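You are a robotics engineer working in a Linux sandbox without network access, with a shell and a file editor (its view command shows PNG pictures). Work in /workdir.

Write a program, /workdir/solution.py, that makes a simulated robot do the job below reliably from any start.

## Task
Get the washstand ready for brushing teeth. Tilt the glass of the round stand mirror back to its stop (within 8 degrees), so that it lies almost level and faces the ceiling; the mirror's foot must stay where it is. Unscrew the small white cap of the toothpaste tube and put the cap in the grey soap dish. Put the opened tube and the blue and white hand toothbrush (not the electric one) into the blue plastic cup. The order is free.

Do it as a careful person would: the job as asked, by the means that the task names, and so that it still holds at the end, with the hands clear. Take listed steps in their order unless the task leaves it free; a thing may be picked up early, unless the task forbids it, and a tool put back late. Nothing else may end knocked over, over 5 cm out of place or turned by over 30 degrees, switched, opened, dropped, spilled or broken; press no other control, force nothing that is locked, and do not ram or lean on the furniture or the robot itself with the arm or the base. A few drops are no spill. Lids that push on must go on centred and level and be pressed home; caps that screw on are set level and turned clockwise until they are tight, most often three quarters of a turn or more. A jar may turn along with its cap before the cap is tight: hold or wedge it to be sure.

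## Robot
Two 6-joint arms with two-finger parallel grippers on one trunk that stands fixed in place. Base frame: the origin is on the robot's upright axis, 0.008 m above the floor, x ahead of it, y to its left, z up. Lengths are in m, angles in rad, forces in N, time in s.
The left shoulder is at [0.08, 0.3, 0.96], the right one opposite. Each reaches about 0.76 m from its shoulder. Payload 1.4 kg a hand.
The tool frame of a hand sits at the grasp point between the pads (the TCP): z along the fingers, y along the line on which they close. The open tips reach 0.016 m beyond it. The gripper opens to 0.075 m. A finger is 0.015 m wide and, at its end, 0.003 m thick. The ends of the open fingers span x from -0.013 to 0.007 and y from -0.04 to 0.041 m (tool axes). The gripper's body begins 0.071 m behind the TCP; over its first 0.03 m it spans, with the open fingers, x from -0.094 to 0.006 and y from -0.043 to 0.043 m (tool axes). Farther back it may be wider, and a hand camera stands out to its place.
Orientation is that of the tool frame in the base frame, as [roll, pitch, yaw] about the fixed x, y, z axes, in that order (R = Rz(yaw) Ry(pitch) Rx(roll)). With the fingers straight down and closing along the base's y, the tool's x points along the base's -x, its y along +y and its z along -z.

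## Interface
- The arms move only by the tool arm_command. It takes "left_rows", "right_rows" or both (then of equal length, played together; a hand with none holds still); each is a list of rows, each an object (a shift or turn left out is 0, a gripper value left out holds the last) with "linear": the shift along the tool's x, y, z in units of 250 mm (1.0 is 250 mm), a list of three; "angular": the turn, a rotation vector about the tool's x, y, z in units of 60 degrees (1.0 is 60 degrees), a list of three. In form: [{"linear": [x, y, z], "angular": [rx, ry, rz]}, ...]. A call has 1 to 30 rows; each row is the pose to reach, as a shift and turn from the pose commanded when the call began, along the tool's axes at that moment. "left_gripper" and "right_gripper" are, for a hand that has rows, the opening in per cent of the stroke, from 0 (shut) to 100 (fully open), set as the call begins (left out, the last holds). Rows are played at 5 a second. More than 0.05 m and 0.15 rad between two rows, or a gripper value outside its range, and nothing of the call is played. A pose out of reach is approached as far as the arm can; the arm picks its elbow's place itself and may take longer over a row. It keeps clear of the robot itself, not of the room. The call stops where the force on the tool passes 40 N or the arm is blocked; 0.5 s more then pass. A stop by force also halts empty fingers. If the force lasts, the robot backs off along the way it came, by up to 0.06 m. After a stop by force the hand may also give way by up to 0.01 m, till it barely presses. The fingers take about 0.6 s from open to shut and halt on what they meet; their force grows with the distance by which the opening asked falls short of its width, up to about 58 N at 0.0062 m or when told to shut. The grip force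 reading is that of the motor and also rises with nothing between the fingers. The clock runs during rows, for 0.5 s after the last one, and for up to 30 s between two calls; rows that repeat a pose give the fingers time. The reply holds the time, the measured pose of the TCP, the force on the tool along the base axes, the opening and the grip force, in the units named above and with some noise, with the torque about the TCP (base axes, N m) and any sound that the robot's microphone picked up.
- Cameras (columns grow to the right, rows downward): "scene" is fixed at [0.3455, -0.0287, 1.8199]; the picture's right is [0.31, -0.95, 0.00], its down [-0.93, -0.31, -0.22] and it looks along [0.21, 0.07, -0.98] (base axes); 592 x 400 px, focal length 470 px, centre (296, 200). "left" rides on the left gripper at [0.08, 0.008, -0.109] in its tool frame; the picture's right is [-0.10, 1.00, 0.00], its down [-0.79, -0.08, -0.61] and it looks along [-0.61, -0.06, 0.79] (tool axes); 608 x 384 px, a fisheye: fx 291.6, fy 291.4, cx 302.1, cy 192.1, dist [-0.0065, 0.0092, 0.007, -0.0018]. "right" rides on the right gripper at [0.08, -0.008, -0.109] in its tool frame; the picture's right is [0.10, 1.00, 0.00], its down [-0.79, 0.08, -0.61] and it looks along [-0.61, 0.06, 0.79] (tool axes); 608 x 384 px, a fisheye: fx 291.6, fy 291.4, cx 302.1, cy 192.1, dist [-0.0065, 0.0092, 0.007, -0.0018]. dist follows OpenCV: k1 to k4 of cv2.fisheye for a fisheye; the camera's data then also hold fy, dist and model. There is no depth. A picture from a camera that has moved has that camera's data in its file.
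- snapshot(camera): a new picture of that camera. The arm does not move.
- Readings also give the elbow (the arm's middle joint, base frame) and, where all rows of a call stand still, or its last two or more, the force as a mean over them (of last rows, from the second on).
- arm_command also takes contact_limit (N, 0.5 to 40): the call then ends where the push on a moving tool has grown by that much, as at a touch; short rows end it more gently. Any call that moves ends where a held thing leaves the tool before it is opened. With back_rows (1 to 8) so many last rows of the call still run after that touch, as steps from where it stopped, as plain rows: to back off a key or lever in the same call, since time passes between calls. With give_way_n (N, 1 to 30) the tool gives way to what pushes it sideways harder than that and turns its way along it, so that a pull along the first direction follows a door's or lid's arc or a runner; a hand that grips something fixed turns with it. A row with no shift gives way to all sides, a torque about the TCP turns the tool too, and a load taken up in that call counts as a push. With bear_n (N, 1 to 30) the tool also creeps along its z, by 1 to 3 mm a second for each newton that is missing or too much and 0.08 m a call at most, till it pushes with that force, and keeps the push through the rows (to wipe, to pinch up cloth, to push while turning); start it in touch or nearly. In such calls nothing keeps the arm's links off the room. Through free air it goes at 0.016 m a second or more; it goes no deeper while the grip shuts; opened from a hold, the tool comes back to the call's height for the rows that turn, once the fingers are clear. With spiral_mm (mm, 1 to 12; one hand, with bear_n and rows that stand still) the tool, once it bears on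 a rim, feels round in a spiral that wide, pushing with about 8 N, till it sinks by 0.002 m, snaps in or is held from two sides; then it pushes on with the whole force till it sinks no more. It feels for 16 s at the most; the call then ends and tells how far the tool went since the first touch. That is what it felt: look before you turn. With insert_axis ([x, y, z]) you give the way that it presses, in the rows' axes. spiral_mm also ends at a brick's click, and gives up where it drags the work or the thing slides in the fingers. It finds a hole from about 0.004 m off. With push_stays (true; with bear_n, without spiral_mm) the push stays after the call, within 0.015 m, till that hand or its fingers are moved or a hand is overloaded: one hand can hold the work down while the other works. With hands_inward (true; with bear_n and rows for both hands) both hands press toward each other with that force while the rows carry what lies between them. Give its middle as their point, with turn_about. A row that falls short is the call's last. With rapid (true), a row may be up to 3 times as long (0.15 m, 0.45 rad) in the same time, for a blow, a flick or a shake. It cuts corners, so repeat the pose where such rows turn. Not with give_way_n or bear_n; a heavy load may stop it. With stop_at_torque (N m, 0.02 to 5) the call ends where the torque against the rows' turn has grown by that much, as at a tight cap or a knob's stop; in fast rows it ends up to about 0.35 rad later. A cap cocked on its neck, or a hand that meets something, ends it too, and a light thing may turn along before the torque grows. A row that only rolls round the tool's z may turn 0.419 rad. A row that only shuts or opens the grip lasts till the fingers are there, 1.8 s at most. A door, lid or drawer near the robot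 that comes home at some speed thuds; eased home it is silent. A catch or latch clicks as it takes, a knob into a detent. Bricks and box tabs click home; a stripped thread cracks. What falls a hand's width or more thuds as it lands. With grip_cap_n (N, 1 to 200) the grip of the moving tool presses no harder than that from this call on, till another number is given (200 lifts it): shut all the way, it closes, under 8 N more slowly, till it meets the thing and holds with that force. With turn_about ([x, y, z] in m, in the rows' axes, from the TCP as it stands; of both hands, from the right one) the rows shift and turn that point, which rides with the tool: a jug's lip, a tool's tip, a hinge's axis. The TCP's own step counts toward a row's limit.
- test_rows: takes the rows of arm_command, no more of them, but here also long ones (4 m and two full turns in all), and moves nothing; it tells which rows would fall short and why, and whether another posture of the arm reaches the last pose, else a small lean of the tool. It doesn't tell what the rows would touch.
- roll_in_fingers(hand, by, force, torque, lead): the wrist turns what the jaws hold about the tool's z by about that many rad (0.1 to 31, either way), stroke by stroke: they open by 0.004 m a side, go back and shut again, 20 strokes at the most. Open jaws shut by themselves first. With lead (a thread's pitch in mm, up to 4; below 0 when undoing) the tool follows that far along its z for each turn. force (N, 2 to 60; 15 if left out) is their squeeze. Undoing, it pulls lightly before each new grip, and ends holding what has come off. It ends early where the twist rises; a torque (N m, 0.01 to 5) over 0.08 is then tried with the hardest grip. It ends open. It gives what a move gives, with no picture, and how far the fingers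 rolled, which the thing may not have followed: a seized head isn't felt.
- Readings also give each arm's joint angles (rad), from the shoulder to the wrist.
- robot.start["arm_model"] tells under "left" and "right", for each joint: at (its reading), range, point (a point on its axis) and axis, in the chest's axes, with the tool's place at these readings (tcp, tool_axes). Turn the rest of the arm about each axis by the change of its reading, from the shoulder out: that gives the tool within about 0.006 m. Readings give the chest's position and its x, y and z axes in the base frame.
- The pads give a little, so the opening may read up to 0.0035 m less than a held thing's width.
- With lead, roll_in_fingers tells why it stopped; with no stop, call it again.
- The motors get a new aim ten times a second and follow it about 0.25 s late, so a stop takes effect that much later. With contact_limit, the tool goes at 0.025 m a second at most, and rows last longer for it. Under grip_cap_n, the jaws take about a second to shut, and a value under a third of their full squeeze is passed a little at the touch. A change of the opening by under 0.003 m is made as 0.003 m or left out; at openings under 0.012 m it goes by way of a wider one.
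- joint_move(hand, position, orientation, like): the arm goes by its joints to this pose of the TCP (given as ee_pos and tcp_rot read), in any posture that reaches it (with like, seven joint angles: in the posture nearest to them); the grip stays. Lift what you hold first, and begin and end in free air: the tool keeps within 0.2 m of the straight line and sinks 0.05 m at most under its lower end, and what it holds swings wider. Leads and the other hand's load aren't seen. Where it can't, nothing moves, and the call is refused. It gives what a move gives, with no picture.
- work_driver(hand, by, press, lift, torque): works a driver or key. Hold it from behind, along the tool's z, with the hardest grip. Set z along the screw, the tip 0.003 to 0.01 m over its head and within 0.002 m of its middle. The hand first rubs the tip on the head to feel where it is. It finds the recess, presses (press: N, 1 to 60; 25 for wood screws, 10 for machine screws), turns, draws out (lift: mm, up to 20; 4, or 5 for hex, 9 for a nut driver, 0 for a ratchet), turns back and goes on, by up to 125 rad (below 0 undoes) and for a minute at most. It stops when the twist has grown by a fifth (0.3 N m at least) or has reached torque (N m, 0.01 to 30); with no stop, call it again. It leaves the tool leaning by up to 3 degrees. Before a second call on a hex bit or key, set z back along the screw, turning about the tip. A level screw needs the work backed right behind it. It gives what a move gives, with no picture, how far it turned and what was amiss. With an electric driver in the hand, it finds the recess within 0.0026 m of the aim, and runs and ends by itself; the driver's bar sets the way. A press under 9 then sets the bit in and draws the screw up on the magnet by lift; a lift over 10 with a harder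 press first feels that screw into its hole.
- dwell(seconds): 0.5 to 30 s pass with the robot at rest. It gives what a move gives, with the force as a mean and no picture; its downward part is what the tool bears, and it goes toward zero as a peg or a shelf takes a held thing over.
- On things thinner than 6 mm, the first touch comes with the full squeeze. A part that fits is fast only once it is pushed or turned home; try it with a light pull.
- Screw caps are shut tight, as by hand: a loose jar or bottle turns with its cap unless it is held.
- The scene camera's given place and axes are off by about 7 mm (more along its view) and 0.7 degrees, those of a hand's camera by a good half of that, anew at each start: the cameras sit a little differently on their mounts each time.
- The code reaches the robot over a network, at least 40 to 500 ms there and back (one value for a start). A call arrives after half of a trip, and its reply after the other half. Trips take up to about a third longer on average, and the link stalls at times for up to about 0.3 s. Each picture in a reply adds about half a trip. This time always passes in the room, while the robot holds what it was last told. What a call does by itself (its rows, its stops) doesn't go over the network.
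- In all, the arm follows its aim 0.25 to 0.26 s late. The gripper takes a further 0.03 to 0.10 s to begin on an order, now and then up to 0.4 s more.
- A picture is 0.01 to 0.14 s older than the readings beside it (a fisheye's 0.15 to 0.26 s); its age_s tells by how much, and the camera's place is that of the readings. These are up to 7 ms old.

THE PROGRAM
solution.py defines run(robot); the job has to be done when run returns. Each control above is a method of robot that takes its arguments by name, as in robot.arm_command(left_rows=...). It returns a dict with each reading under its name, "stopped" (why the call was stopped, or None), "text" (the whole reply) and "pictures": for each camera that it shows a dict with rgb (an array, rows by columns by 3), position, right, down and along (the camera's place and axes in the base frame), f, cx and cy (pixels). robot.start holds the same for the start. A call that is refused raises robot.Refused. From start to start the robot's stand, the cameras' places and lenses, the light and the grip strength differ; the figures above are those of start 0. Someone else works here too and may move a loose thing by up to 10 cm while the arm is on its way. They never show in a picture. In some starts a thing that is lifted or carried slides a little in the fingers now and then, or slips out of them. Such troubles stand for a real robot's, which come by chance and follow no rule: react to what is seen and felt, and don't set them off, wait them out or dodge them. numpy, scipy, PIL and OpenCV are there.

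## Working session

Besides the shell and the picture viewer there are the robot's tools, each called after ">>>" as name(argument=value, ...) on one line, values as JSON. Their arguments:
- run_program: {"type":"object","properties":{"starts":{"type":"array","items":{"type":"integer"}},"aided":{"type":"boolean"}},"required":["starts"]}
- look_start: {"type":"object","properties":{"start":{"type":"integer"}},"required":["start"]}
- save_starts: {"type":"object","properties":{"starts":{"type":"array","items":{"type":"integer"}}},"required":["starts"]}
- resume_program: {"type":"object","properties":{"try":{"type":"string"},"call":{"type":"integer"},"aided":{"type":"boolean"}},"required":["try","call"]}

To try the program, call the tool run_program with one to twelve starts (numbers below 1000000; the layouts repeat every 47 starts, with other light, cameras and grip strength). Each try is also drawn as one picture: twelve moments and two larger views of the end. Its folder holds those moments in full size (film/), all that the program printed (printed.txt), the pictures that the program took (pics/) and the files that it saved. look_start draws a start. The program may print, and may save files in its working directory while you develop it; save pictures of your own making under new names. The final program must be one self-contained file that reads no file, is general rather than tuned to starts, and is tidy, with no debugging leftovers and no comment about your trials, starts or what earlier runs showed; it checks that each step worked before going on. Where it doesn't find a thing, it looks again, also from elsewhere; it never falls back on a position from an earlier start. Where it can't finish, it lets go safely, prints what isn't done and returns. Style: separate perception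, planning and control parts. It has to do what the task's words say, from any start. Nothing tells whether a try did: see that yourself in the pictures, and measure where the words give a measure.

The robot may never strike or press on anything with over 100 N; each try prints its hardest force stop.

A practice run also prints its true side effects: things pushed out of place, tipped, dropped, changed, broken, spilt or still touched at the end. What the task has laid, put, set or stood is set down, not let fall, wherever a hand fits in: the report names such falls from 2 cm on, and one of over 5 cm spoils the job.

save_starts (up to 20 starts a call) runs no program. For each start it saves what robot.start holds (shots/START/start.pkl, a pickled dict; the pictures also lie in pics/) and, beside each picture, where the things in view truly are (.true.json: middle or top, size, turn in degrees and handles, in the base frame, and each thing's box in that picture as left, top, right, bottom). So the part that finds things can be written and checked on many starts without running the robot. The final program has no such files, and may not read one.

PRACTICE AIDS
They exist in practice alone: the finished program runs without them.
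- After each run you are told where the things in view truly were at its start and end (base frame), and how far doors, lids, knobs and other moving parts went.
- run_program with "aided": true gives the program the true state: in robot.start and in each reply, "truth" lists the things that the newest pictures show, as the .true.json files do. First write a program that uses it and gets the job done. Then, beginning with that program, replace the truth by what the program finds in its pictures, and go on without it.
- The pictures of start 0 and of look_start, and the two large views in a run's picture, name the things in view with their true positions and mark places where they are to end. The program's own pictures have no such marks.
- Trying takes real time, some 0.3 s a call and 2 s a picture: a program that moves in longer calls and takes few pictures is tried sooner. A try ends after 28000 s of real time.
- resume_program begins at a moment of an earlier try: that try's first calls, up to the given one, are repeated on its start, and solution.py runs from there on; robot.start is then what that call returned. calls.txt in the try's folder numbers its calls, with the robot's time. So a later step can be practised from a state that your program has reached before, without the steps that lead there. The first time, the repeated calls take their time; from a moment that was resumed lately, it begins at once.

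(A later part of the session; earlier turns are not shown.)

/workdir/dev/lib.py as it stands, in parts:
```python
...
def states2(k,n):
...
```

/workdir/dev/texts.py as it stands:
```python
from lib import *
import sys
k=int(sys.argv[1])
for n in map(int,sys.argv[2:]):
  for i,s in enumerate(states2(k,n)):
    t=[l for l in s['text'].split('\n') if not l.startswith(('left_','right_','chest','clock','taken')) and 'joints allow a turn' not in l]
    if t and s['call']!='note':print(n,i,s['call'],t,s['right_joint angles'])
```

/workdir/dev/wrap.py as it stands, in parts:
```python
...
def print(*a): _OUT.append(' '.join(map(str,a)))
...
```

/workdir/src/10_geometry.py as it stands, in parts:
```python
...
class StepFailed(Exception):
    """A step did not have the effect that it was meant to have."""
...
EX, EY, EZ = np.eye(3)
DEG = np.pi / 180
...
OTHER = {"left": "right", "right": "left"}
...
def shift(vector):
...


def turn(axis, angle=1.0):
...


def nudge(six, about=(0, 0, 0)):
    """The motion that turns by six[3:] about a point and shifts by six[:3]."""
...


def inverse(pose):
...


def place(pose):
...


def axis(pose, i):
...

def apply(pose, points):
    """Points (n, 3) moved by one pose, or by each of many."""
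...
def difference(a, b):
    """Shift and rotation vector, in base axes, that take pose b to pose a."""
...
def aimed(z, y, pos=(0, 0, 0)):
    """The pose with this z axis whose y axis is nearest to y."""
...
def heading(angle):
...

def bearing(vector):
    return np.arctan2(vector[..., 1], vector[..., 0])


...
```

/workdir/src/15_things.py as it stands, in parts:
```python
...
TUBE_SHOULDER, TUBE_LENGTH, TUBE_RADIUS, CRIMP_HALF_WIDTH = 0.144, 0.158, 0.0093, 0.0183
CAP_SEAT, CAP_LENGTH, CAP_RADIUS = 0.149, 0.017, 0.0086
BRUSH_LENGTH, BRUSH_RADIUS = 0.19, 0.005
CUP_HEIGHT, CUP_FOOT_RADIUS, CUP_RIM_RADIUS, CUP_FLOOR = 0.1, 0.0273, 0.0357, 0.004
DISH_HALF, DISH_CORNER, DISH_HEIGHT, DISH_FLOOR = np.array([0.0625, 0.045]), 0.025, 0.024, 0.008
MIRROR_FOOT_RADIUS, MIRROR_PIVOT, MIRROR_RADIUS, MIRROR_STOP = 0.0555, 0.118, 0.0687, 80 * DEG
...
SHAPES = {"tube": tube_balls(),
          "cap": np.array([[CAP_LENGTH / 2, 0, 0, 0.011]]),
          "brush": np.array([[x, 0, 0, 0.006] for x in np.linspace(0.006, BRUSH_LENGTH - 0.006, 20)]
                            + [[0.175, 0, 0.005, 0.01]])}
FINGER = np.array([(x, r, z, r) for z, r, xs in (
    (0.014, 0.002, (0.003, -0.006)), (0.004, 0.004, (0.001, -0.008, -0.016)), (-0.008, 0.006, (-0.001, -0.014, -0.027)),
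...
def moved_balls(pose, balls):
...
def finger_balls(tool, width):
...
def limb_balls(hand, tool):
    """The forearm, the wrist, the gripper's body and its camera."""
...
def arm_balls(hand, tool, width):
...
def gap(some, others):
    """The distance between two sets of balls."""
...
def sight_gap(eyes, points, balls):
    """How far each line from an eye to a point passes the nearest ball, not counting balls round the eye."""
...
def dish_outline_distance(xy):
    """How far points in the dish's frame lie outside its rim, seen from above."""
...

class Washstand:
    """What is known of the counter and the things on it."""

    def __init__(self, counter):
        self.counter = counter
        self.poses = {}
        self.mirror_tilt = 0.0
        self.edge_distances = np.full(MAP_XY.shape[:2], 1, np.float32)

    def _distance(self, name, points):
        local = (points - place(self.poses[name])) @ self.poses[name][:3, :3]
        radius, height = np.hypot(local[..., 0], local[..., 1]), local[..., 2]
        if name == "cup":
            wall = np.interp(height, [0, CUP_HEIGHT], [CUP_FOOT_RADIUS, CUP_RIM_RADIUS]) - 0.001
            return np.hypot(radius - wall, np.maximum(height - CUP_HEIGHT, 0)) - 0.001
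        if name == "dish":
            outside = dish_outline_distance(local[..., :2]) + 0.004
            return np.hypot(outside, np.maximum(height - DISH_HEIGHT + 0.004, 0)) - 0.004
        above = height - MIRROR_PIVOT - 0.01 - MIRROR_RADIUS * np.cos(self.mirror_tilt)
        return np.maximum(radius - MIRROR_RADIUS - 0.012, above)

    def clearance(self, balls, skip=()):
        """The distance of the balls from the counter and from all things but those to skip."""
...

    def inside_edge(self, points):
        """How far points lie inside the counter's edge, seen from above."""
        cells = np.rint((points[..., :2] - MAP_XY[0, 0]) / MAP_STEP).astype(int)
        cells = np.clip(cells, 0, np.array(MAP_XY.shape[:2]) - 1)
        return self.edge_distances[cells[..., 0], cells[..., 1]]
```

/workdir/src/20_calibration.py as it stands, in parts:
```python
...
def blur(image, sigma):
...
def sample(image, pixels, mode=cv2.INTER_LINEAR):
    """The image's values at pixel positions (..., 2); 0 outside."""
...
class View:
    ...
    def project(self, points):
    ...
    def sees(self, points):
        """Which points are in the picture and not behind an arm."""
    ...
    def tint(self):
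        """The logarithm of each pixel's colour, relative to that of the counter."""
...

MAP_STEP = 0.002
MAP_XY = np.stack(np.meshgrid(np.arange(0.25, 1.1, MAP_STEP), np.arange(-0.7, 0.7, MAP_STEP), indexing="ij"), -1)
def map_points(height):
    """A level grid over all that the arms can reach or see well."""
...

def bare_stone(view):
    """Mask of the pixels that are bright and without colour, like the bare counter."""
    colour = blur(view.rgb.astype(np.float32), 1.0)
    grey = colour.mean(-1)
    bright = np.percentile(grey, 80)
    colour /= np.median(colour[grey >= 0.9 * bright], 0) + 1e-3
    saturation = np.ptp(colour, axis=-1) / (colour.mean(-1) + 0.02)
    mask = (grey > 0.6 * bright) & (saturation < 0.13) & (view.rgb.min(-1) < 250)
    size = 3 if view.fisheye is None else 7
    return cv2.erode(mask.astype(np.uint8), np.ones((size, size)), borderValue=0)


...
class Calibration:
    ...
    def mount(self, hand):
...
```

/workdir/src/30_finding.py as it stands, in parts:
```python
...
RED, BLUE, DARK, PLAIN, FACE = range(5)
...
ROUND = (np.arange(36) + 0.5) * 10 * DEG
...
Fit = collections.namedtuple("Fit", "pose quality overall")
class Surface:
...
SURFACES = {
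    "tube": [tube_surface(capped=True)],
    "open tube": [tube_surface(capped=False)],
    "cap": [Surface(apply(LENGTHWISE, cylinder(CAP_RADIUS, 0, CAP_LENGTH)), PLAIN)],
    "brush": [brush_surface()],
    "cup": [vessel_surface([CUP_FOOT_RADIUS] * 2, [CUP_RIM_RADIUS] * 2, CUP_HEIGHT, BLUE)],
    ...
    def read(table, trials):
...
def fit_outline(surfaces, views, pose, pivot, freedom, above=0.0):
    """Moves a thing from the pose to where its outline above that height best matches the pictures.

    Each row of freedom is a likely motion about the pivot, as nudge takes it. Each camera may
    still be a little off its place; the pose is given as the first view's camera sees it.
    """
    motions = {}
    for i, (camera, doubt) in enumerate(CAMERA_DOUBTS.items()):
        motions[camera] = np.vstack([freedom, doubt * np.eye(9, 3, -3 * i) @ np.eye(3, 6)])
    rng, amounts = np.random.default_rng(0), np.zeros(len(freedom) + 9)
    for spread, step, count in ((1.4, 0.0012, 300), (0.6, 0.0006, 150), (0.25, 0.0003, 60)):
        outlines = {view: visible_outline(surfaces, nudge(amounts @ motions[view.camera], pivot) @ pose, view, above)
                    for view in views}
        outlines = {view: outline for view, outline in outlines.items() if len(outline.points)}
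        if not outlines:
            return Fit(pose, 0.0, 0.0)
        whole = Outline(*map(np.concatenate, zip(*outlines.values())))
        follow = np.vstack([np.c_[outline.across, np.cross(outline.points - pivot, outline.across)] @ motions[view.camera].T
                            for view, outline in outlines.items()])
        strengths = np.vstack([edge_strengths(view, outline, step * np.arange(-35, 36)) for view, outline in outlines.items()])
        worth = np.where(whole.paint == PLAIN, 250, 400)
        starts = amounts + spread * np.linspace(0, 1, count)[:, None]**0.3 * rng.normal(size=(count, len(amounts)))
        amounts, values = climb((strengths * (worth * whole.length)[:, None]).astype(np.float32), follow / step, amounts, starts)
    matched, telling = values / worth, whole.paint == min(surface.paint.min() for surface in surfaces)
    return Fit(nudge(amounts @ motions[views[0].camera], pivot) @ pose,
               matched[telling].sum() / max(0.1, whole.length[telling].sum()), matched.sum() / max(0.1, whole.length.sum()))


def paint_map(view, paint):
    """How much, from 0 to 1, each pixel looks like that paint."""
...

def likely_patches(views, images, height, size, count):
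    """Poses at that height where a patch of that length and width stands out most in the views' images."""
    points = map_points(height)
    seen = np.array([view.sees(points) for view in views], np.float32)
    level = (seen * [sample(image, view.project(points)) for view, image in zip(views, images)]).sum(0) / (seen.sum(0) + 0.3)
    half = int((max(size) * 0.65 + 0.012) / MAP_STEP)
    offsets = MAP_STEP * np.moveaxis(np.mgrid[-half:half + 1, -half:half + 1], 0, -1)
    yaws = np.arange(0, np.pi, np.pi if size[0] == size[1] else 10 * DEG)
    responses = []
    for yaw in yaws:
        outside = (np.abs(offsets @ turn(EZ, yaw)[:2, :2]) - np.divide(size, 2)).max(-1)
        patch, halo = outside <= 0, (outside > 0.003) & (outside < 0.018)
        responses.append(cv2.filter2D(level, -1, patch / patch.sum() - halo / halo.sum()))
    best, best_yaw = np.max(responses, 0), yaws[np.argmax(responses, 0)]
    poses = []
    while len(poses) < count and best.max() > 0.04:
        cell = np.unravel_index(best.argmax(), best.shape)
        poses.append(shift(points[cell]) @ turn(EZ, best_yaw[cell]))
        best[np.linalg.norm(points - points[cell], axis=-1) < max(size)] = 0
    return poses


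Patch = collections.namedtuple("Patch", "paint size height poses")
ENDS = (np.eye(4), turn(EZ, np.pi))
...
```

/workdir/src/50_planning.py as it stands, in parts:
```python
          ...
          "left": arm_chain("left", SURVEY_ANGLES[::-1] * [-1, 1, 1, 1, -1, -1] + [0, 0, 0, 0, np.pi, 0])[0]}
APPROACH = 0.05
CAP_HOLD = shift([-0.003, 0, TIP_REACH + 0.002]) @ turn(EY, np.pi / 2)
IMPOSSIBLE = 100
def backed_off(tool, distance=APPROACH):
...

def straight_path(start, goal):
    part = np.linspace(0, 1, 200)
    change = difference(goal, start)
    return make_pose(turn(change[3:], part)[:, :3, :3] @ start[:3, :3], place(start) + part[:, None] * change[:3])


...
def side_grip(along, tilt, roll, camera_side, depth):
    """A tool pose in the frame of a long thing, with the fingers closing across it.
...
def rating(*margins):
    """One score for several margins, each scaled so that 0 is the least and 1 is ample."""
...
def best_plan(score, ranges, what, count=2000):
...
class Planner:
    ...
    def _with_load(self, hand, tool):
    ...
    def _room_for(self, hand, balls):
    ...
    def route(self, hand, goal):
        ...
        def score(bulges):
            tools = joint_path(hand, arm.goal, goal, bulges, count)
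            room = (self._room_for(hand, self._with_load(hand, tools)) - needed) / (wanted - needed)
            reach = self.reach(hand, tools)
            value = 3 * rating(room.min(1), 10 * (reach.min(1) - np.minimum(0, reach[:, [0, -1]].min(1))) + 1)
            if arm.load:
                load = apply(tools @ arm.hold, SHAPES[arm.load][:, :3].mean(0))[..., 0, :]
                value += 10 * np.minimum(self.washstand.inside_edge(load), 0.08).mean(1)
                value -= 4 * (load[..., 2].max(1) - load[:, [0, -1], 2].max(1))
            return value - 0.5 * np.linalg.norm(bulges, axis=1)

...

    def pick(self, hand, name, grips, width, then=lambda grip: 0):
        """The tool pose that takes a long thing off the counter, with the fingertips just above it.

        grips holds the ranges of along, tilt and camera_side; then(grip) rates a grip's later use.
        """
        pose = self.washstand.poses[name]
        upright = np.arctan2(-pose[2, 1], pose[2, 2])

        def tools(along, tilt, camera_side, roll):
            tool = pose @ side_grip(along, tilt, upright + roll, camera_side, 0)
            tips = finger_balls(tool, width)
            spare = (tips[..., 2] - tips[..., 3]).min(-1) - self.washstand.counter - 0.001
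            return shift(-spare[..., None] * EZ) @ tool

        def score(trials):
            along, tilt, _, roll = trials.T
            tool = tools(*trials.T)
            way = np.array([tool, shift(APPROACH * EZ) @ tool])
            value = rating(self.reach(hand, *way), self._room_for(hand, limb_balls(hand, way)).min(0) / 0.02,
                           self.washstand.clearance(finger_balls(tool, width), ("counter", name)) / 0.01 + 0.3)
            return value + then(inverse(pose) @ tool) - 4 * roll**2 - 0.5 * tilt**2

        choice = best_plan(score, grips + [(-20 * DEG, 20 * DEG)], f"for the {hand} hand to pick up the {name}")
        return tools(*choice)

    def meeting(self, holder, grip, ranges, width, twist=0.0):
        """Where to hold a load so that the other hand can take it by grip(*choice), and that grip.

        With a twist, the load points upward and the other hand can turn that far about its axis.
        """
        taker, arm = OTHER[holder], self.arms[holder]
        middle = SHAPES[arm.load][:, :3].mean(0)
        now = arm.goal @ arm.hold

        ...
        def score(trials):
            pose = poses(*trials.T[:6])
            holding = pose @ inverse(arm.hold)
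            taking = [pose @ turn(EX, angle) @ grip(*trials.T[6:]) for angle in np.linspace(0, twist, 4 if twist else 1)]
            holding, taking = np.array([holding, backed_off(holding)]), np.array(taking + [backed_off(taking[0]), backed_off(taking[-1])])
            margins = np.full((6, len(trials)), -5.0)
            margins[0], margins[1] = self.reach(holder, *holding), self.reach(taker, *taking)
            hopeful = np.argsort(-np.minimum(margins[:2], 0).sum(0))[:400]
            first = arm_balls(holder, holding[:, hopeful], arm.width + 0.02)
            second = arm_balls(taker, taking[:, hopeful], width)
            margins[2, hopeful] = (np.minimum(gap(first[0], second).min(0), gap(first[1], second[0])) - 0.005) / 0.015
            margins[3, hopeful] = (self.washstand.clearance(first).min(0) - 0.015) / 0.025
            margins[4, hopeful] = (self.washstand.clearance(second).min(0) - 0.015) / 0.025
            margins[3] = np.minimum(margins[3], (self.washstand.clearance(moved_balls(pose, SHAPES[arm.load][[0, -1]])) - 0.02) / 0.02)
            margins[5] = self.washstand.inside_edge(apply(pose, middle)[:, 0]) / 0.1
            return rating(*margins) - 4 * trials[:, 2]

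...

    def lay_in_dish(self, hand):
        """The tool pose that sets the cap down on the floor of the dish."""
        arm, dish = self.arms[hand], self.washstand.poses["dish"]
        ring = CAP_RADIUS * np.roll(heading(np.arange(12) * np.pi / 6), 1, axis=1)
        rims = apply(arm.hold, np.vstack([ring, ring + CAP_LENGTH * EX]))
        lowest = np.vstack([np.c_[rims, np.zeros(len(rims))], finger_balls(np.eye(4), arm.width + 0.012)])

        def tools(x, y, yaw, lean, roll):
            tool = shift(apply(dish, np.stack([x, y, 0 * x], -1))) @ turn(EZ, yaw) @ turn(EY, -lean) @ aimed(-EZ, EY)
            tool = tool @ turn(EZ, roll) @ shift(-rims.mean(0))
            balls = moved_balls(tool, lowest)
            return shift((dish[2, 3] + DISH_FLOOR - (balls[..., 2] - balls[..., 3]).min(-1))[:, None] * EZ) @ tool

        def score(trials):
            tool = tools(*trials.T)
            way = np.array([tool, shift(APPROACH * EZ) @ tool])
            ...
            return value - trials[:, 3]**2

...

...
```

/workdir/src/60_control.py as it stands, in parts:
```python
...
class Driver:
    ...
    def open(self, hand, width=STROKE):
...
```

```bash
cd /workdir; sed -i "s/CAP_SEAT, CAP_LENGTH, CAP_RADIUS = .*/CAP_SEAT, CAP_LENGTH, CAP_RADIUS = 0.149, 0.017, 0.0087/" src/15_things.py; python3 - <<'EOF'
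p='src/30_finding.py';s=open(p).read()
s=s.replace("np.where(whole.paint == PLAIN, 250, 400)","np.where(whole.paint == PLAIN, 350, 550)")
s=s.replace('''def likely_patches(views, images, height, size, count):
    """Poses at that height where a patch of that length and width stands out most in the views' images."""''','''def likely_patches(views, images, height, size, region):
    """Poses in a region of the map where a patch of that length and width stands out most in the views' images."""''')
s=s.replace("best, best_yaw = np.max(responses, 0), yaws","best, best_yaw = region * np.max(responses, 0), yaws").replace("len(poses) < count and","len(poses) < 4 and")
a=s.index('Patch = collections')
s=s[:a]+'''# The patch of paint that gives a resting thing away: its size, its height above the counter, the poses
# that the thing may have in the patch's frame, and the least quality of a fit that is to be believed.
Patch = collections.namedtuple("Patch", "paint size height poses least_quality")
ENDS = (np.eye(4), turn(EZ, np.pi))
PATCHES = {
    "tube": Patch(RED, (0.08, 0.012), 0.0065,
                  [end @ turn(EY, -3.7 * DEG) @ turn(EX, roll) @ shift(-0.093 * EX) for end in ENDS for roll in (0, np.pi)], 0.2),
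    "brush": Patch(BLUE, (0.07, 0.012), 0.005, [end @ shift(-0.059 * EX) for end in ENDS], 0.42),
    "cup": Patch(BLUE, (0.07, 0.07), 0.055, [shift(-0.055 * EZ)], 0.42),
    "dish": Patch(DARK, (0.118, 0.084), 0.015, [shift(-0.015 * EZ)], 0.36),
    "mirror": Patch(DARK, (0.098, 0.098), 0.0, [turn(EZ, yaw) for yaw in (-0.3, 0, 0.3)], 0.3),
}


def freedom_at_rest(sideways, yaw, upward=0.0005, tip=0.0):
    return np.diag([sideways, sideways, upward, tip, tip, yaw])


def freedom_in_fingers(tool, load):
    """A long thing between the pads may slide along them, swivel and roll."""
    x, y, z = tool[:3, :3].T
    shifts = np.array([0.005 * x, 0.0015 * y, 0.005 * z])
    turns = np.array([0.07 * y, 0.08 * axis(load, 0), 0.02 * np.cross(y, axis(load, 0))])
    return np.block([[shifts, 0 * shifts], [0 * turns, turns]])


def nearest_views(views, point, count=5):
    """The views that show most detail round the point, in their given order."""
    around = point + 0.05 * heading(ROUND[::4])
    detail = [view.sees(around).mean() * view.focal[0] / np.linalg.norm(point - place(view.pose)) for view in views]
    return [views[i] for i in sorted(np.argsort(detail)[-count:])]


def best_fit(fits):
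    return max(fits, key=lambda fit: fit.quality + fit.overall, default=Fit(None, 0.0, 0.0))


def map_counter(scene, height):
    """The washstand as the scene picture shows it, still without its things."""
    bare = (scene.tint[..., 1] > -0.5) & (np.ptp(scene.tint, axis=-1) < 0.2)
    bare = sample(bare.astype(np.uint8), scene.project(map_points(height)), cv2.INTER_NEAREST)
    contours, _ = cv2.findContours(cv2.morphologyEx(bare, cv2.MORPH_OPEN, np.ones((15, 15))),
                                   cv2.RETR_EXTERNAL, cv2.CHAIN_APPROX_SIMPLE)
    if not contours:
        raise StepFailed("the counter was not found")
    top = cv2.fillConvexPoly(np.zeros_like(bare), cv2.convexHull(max(contours, key=cv2.contourArea)), 1)
    inside, outside, free = (MAP_STEP * cv2.distanceTransform(mask, cv2.DIST_L2, 5) for mask in (top, 1 - top, top & bare))
    return Washstand(height, inside - outside, free)


class Finder:
    """Keeps the washstand and the hands' holds up to date from pictures; moves nothing.

    Each method tells whether it saw what it looked for.
    """

    def __init__(self, washstand, first_scene):
        self.washstand, self.first_scene = washstand, first_scene

    def _fit(self, name, views, pose, pivot, freedom, above=0.0):
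        surfaces = SURFACES["open tube" if name == "tube" and not self.washstand.capped else name]
        return fit_outline(surfaces, nearest_views(views, pivot), pose, pivot, freedom, above)

    def _region(self, name):
        """The part of the map in which a thing can be: near where it was, or else anywhere within reach."""
        if name in self.washstand.poses:
            return np.linalg.norm(MAP_XY - self.washstand.middle(name)[:2], axis=-1) < 0.17
        return (self.washstand.edge_distances > 0) & (np.linalg.norm(MAP_XY, axis=-1) < 0.95)

    def on_counter(self, name, views):
        washstand, patch = self.washstand, PATCHES[name]
        images = [paint_map(view, patch.paint) for view in views]
        spots = likely_patches(views, images, washstand.counter + patch.height, patch.size, self._region(name))
        starts = [spot @ pose for spot in spots for pose in patch.poses]
        if name in washstand.poses:
            starts.append(washstand.poses[name])
        freedom = freedom_at_rest(0.008, 0.07, 0.008, 0.15) if name in washstand.fallen else freedom_at_rest(0.008, 0.07)
        for _ in range(2):
            fit = best_fit(self._fit(name, views, start, apply(start, MIDDLES[name])[0], freedom) for start in starts)
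            if fit.quality < 0.6 * patch.least_quality:
                return False
            starts = [fit.pose]
        return self._keep(name, fit, fit.quality >= patch.least_quality)

    def _keep(self, name, fit, believed):
        if believed:
            self.washstand.poses[name] = fit.pose
        return believed

    def in_hand(self, arm, views):
        tool, load = arm.tool, arm.tool @ arm.hold
        freedom = freedom_in_fingers(tool, load)
        slides = [np.zeros(6)] + [3 * sign * freedom[i] for i in (0, 2, 3) for sign in (-1, 1)]
        fits = [self._fit(arm.load, views, nudge(slide, place(tool)) @ load, place(tool), freedom) for slide in slides]
        fit = best_fit([fits[0]._replace(overall=fits[0].overall + 0.05)] + fits[1:])
        if fit.quality < PATCHES[arm.load].least_quality:
            return False
        arm.hold = inverse(tool) @ fit.pose
        return True

    def in_cup(self, name, views):
        """Looks for the part of a long thing that stands out of the cup."""
        floor = place(self.washstand.poses["cup"]) + CUP_FLOOR * EZ
        starts = [standing(floor - 0.012 * heading(way), 0.038 * heading(way) + CUP_HEIGHT * EZ, way + roll)
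                  for way in ROUND[::4] for roll in (ROUND[::9] if name == "tube" else [0])]
        if name in self.washstand.poses:
            starts.append(self.washstand.poses[name])
        freedom, rim = freedom_at_rest(0.005, 0.25, 0.002, 0.08), self.washstand.counter + CUP_HEIGHT
        fit = best_fit(self._fit(name, views, start, apply(start, CUP_HEIGHT * EX)[0], freedom, rim) for start in starts)
        return self._keep(name, fit, fit.overall > 0.4 and (name == "brush" or fit.quality > 0.2))

    def loose_cap(self, views):
        """Looks for the cap where something small is bright or has changed. Its pose is given as if it lay."""
        washstand, scene = self.washstand, next(view for view in views if view.camera == "scene")
        change = np.abs(blur(scene.tint - self.first_scene.tint, 1.0)).mean(-1)
        clues = [([scene], [np.clip(change / 0.08 - 0.2, 0, 1)]),
                 (views, [np.clip(view.tint.min(-1) / 0.7 + 0.8, 0, 1) for view in views])]
        spots = [place(spot) for clue in clues for spot in
                 likely_patches(*clue, washstand.counter + CAP_RADIUS, (0.018, 0.018), self._region("cap"))]
        spots = [spot + DISH_FLOOR * EZ * washstand.over_dish(spot) for spot in spots]
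        if "cap" in washstand.poses:
            spots.append(washstand.middle("cap"))
        attitudes = [turn(EY, np.pi / 2), *turn(EZ, np.arange(4) * np.pi / 4)]
        fit = best_fit(self._fit("cap", views, shift(spot) @ attitude @ shift(-MIDDLES["cap"]), spot,
                                 freedom_at_rest(0.004, 0.25, 0.001, 0.1)) for spot in spots for attitude in attitudes)
        if fit.quality < 0.5:
            return False
        washstand.poses["cap"] = shift(apply(fit.pose, MIDDLES["cap"])[0] - MIDDLES["cap"])
        return True

    def mirror_tilt(self, views):
        pivot = self.washstand.poses["mirror"] @ shift(MIRROR_PIVOT * EZ)
        freedom = np.vstack([freedom_at_rest(0.002, 0.02), np.r_[0, 0, 0, 5 * DEG * axis(pivot, 1)]])
        fit = best_fit(self._fit("glass", views, pivot @ turn(EY, tilt), place(pivot), freedom)
                       for tilt in np.linspace(0, MIRROR_STOP, 8))
        if fit.quality < 0.4:
            return False
        self.washstand.mirror_tilt = np.clip(difference(fit.pose, pivot)[3:] @ axis(pivot, 1), 0, MIRROR_STOP)
        return True


'''
open(p,'w').write(s)

p='src/10_geometry.py';s=open(p).read()
s=s.replace('''def bearing(vector):''','''def standing(foot, along, yaw):
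    """The pose at the foot whose x axis points along and whose y axis is nearest to that yaw."""
    return aimed(along, heading(yaw), foot) @ turn(EY, -np.pi / 2)


def bearing(vector):''')
open(p,'w').write(s)

p='src/20_calibration.py';s=open(p).read()
a=s.index('MAP_STEP = ');b=s.index('def bare_stone')
maps=s[a:b];s=s[:a]+s[b:]
open(p,'w').write(s)

p='src/15_things.py';s=open(p).read()
s=s.replace('''FINGER = np.array''','''MIDDLES = {"tube": TUBE_LENGTH / 2 * EX, "cap": CAP_LENGTH / 2 * EX, "brush": BRUSH_LENGTH / 2 * EX,
           "cup": CUP_HEIGHT / 2 * EZ, "dish": DISH_HEIGHT / 2 * EZ, "mirror": MIRROR_PIVOT / 2 * EZ}
FINGER = np.array''').replace("BRUSH_LENGTH, BRUSH_RADIUS = 0.19, 0.005","BRUSH_LENGTH = 0.19")
a=s.index('class Washstand');b=s.index('    def _distance')
s=s[:a]+maps+'''def look_up(table, points):
    """The values that a map has under the points."""
    cells = np.rint((points[..., :2] - MAP_XY[0, 0]) / MAP_STEP).astype(int)
    cells = np.clip(cells, 0, np.array(table.shape) - 1)
    return table[cells[..., 0], cells[..., 1]]


class Washstand:
    """What is known of the counter and the things on it.

    Two maps tell how far each place is inside the counter's edge and from anything that lay there at first.
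    A thing has a pose only while it rests at a known place; fallen tells where things left a hand.
    """

    def __init__(self, counter, edge_distances, free_distances):
        self.counter, self.edge_distances, self.free_distances = counter, edge_distances, free_distances
        self.poses, self.fallen = {}, {}
        self.mirror_tilt, self.capped = 0.0, True

    def middle(self, name):
        return apply(self.poses[name], MIDDLES[name])[0]

    def over_dish(self, point):
        return "dish" in self.poses and dish_outline_distance(apply(inverse(self.poses["dish"]), point)[0, :2]) < -0.006

    def cup_holds(self, name):
        if name not in self.poses or "cup" not in self.poses:
            return False
        foot = place(self.poses[name]) - place(self.poses["cup"])
        return np.hypot(*foot[:2]) < CUP_RIM_RADIUS and foot[2] < CUP_HEIGHT / 2 and self.poses[name][2, 0] > 0.6

'''+s[b:]
a=s.index('\n    def inside_edge')
s=s[:a]+'\n\n'
open(p,'w').write(s)

p='src/50_planning.py';s=open(p).read()
s=s.replace("self.washstand.inside_edge(load)","look_up(self.washstand.edge_distances, load)").replace("self.washstand.inside_edge(apply","look_up(self.washstand.edge_distances, apply")
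s=s.replace("SHAPES[arm.load][:, :3].mean(0)","MIDDLES[arm.load]")
s=s.replace('''def straight_path''','''def lifted(tool, height=APPROACH):
    return shift(np.multiply.outer(height, EZ)) @ tool


def lowest(balls):
    return (balls[..., 2] - balls[..., 3]).min(-1)


def straight_path''')
a=s.index('    def pick(');b=s.index('    def meeting(')
s=s[:a]+'''    def lookout(self, hand, points, other_tools=(), shunned=None):
        """A tool pose from which the hand's camera has the points in plain view.

        It leaves the other hand room for other_tools and, if a place is to be shunned, looks from elsewhere.
        """
        other, target = OTHER[hand], points.mean(0)
        other_arm = np.vstack([arm_balls(other, tool, self.arms[other].width) for tool in other_tools or [self.arms[other].tool]])
        taken = np.vstack([self._with_load(other, tool) for tool in [*other_tools, self.arms[other].tool]])
        screens = np.vstack([other_arm[other_arm[:, 3] > 0.008], self.washstand.screens()])

        def cameras(azimuth, elevation, distance, roll, pan):
            sight = -np.cos(elevation)[:, None] * heading(azimuth) - np.sin(elevation)[:, None] * EZ
            return aimed(sight, EZ, target - distance[:, None] * sight) @ turn(EZ, roll) @ turn(EY, pan) @ turn(EX, -18 * DEG)

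        def score(trials):
            camera = cameras(*trials.T)
            tool = camera @ inverse(self.calibration.mount(hand))
            reach = self.reach(hand, tool)
            room, sight = np.full((2, len(trials)), -0.1)
            hopeful = np.argsort(-reach)[:200]
            balls = self._with_load(hand, tool[hopeful])
            room[hopeful] = np.minimum(self.washstand.clearance(balls), gap(balls, taken)) - 0.03
            sight[hopeful] = np.minimum(sight_gap(place(camera[hopeful])[:, None], points, screens), 0.015).mean(1)
            value = rating(reach, room / 0.03) + 100 * sight - 8 * trials[:, 2] - trials[:, 4]**2 - (trials[:, 1] - 0.8)**2
            return value if shunned is None else value + 12 * np.minimum(np.linalg.norm(place(camera) - shunned, axis=1), 0.15)

        ranges = [(np.pi / 2, 1.5 * np.pi), (20 * DEG, 80 * DEG), (0.27, 0.6), (-2, 2), (-0.4, 0.4)]
        choice = best_plan(score, ranges, f"for the {hand} hand's camera to look", count=4000)
        return cameras(*choice[:, None])[0] @ inverse(self.calibration.mount(hand))

    def pick(self, hand, name, grips, width):
        """The tool pose that takes a lying thing, with the fingertips just above what it lies on.

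        grips holds the ranges of along, tilt and camera_side, as side_grip takes them.
        """
        pose, middle = self.washstand.poses[name], self.washstand.middle(name)
        upright = np.arctan2(-pose[2, 1], pose[2, 2])
        ground = self.washstand.counter + DISH_FLOOR * self.washstand.over_dish(apply(pose, np.mean(grips[0]) * EX))

        def tools(along, tilt, camera_side, roll, yaw):
            tool = shift(middle) @ turn(EZ, yaw) @ shift(-middle) @ pose @ side_grip(along, tilt, upright + roll, camera_side, 0.004)
            return lifted(tool, np.maximum(ground - lowest(finger_balls(tool, width)), 0))

        def score(trials):
            _, tilt, _, roll, _ = trials.T
            tool = tools(*trials.T)
            way = np.array([tool, lifted(tool)])
            value = rating(self.reach(hand, *way), self._room_for(hand, limb_balls(hand, way)).min(0) / 0.02,
                           self.washstand.clearance(finger_balls(tool, width), ("counter", name)) / 0.01 + 0.3)
            return value - 6 * roll**2 - 0.5 * tilt**2

        ranges = grips + [(-20 * DEG, 20 * DEG), (-np.pi, np.pi) if name == "cap" else (0, 0)]
        return tools(*best_plan(score, ranges, f"for the {hand} hand to pick up the {name}"))

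'''+s[b:]
a=s.index('    def lay_in_dish(')
s=s[:a]+'''    def _set_down(self, hand, centre, spread, merit, what):
        """The tool pose that rests the load near the centre and level with it; merit rates the load's pose."""
        arm = self.arms[hand]
        middle = apply(arm.hold, MIDDLES[arm.load])[0]
        touching = np.vstack([moved_balls(arm.hold, SHAPES[arm.load]), finger_balls(np.eye(4), arm.width + RELEASE)])

        def tools(x, y, yaw, lean, roll):
            tool = shift(centre + np.stack([x, y, 0 * x], -1)) @ turn(EZ, yaw) @ turn(EY, -lean) @ aimed(-EZ, EY)
            tool = tool @ turn(EZ, roll) @ shift(-middle)
            return lifted(tool, centre[2] - lowest(moved_balls(tool, touching)))

        def score(trials):
            tool = tools(*trials.T)
            way = np.array([tool, lifted(tool)])
            room = np.minimum(self._room_for(hand, limb_balls(hand, way)).min(0),
                              self.washstand.clearance(moved_balls(tool, touching), ["counter"]))
            value = rating(self.reach(hand, *way), (room - 0.003) / 0.015) + merit(tool @ arm.hold)
            return value - trials[:, 3]**2 - 100 * (apply(tool, middle)[:, 0, 2] - centre[2])

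        ranges = [(-spread, spread)] * 2 + [(-2, 2), (0, 55 * DEG), (-2.2, 2.2)]
        return tools(*best_plan(score, ranges, what, count=3000)[:, None])[0]

    def lay_in_dish(self, hand):
        dish = self.washstand.poses["dish"]

        def merit(cap):
            return rating((-dish_outline_distance(place(inverse(dish) @ cap)[:, :2]) - 0.018) / 0.025)

        return self._set_down(hand, place(dish) + DISH_FLOOR * EZ, 0.045, merit, "to reach the dish")

    def lay_on_counter(self, hand):
        """Prefers a bare spot ahead of the robot and the far end to the right, which suits the right hand."""
        centre, shape = np.array([0.55, 0, self.washstand.counter]), SHAPES[self.arms[hand].load]

        def merit(load):
            free = look_up(self.washstand.free_distances, apply(load, shape[:, :3])).min(1)
            return 2 * rating((free - 0.015) / 0.03) - 1.5 * load[:, 1, 0] - 8 * np.linalg.norm(place(load) - centre, axis=1)

        return self._set_down(hand, centre, 0.25, merit, "to lay the load down")

    def cup_tilts(self, hand, along):
        """The range of tilts of a side grip with which the hand can best stand a thing in the cup."""
        tilts, cup = np.linspace(-0.8, 0.1, 19), place(self.washstand.poses["cup"])
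        tools = standing(cup + CUP_FLOOR * EZ, EZ, ROUND)[:, None] @ side_grip(along, tilts, 0, -1, 0.005)
        margins = self.reach(hand, tools, lifted(tools, CUP_HEIGHT + 0.02), backed_off(tools)).max(0)
        good = tilts[margins >= min(margins.max() - 0.3, 0.8)]
        return good.min(), good.max()

    def stand_in_cup(self, hand):
        """The poses that the load is to have above the cup and in it, relative to the cup's place."""
        arm, cup = self.arms[hand], shift(place(self.washstand.poses["cup"]))
        shape = SHAPES[arm.load]

        def loads(foot_x, foot_y, rim_x, rim_y, yaw):
            foot = np.stack([foot_x, foot_y, 0 * yaw], -1)
            load = standing(foot, np.stack([rim_x, rim_y, 0 * yaw + CUP_HEIGHT], -1) - foot, yaw)
            load = lifted(load, CUP_FLOOR + 0.002 - lowest(moved_balls(load, shape)))
            return np.array([load @ shift(out * EX) for out in np.linspace(CUP_HEIGHT + 0.02, 0, 5)])

        def score(trials):
            poses = cup @ loads(*trials.T)
            above, within = poses[[0, -1]] @ inverse(arm.hold)
            way, balls = np.array([above, within, backed_off(within)]), moved_balls(poses, shape)
            from_wall = self.washstand.clearance(balls, set(self.washstand.poses) - {"cup"} | {"counter"}).min(0)
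            from_others = self.washstand.clearance(balls, ("counter", "cup")).min(0)
            room = self._room_for(hand, arm_balls(hand, way, arm.width + RELEASE)).min(0)
            value = rating(self.reach(hand, *way), (from_wall - 0.001) / 0.005, (from_others + 0.002) / 0.012, (room - 0.002) / 0.012)
            return value + 20 * np.hypot(trials[:, 2], trials[:, 3]) - 20 * np.hypot(trials[:, 0], trials[:, 1])

        ranges = [(-0.02, 0.02)] * 2 + [(-0.028, 0.028)] * 2 + [(-np.pi, np.pi)]
        return loads(*best_plan(score, ranges, f"to stand the {arm.load} in the cup", count=4000))[[0, -1]]


'''
s=s.replace("APPROACH = 0.05\n","APPROACH, RELEASE = 0.05, 0.016\n")
open(p,'w').write(s)

p='src/15_things.py';s=open(p).read()
s=s.replace('''    def _distance(self''','''    def screens(self):
        """Balls that stand for the mirror's tilted glass, which hides what is behind it."""
        if "mirror" not in self.poses:
            return np.zeros((0, 4))
        disc = np.c_[0.045 * heading(np.arange(6) * np.pi / 3) + MIRROR_PIVOT * EZ, np.full(6, 0.028)]
        return moved_balls(self.poses["mirror"], disc)

    def _distance(self''')
open(p,'w').write(s)
EOF
cd dev; python3 -c "
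from lib import *
S=states2(7,0);print(list(S[-1].keys()));print(S[5]['text'][:600])
for s in S:
    if 'reach' in s['text']: print(s['text'][:400]);break
"; python3 texts.py 6 1 | cut -c1-300 | head
```

```text
['stopped', 'text', 'clock', 'left_ee_pos', 'left_tcp_rot', 'left_contact_force', 'left_ft_torque', 'left_gripper_width', 'left_grasp_force', 'left_joint angles', 'left_elbow', 'right_ee_pos', 'right_tcp_rot', 'right_contact_force', 'right_ft_torque', 'right_gripper_width', 'right_grasp_force', 'right_joint angles', 'right_elbow', 'chest position', 'chest axes', 'truth', 'pictures', 'arm_model', 'call', 'kw', "left joints allow a turn about the tool's z of", "right joints allow a turn about the tool's z of", 'taken', 'left_mean force', 'right_mean force', 'right hand out of reach, approached as far as the arm can']
taken
clock: 413.7
left_ee_pos: [0.3739, 0.4297, 1.1436]
left_tcp_rot: [3.051, 0.986, 3.082]
left_contact_force: [2.7, 0.4, 1.1]
left_mean force: [1.9, 0.35, 1.25]
left_ft_torque: [0.03, -0.06, 0.04]
left_gripper_width: 0.0289
left_grasp_force: 0.1
left_joint angles: [-0.546, -0.291, 0.0, 1.681, 0.824, 1.161, -0.351]
left_elbow: [0.0121, 0.2711, 1.2131]
right_ee_pos: [0.6645, -0.192, 0.9117]
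right_tcp_r
1 132 roll_in_fingers ['fingers rolled: -2.496', 'strokes: 5'] [0.056, 0.606, 0.0, 2.611, -1.227, 0.808, -1.967]
1 136 roll_in_fingers ['fingers rolled: -0.035', 'strokes: 2'] [0.101, 0.719, 0.0, 2.583, -1.372, 0.86, -2.009]
1 140 roll_in_fingers ['fingers rolled: 0.0', 'strokes: 0', 'stopped: the grip shut on nothing'] [0.134, 0.768, 0.0, 2.564, -1.442, 0.899, -2.007]
1 184 arm_command ['heard: thud, thud, thud'] [0.079, 0.897, 0.0, 1.173, 1.084, 1.126, 1.707]
```

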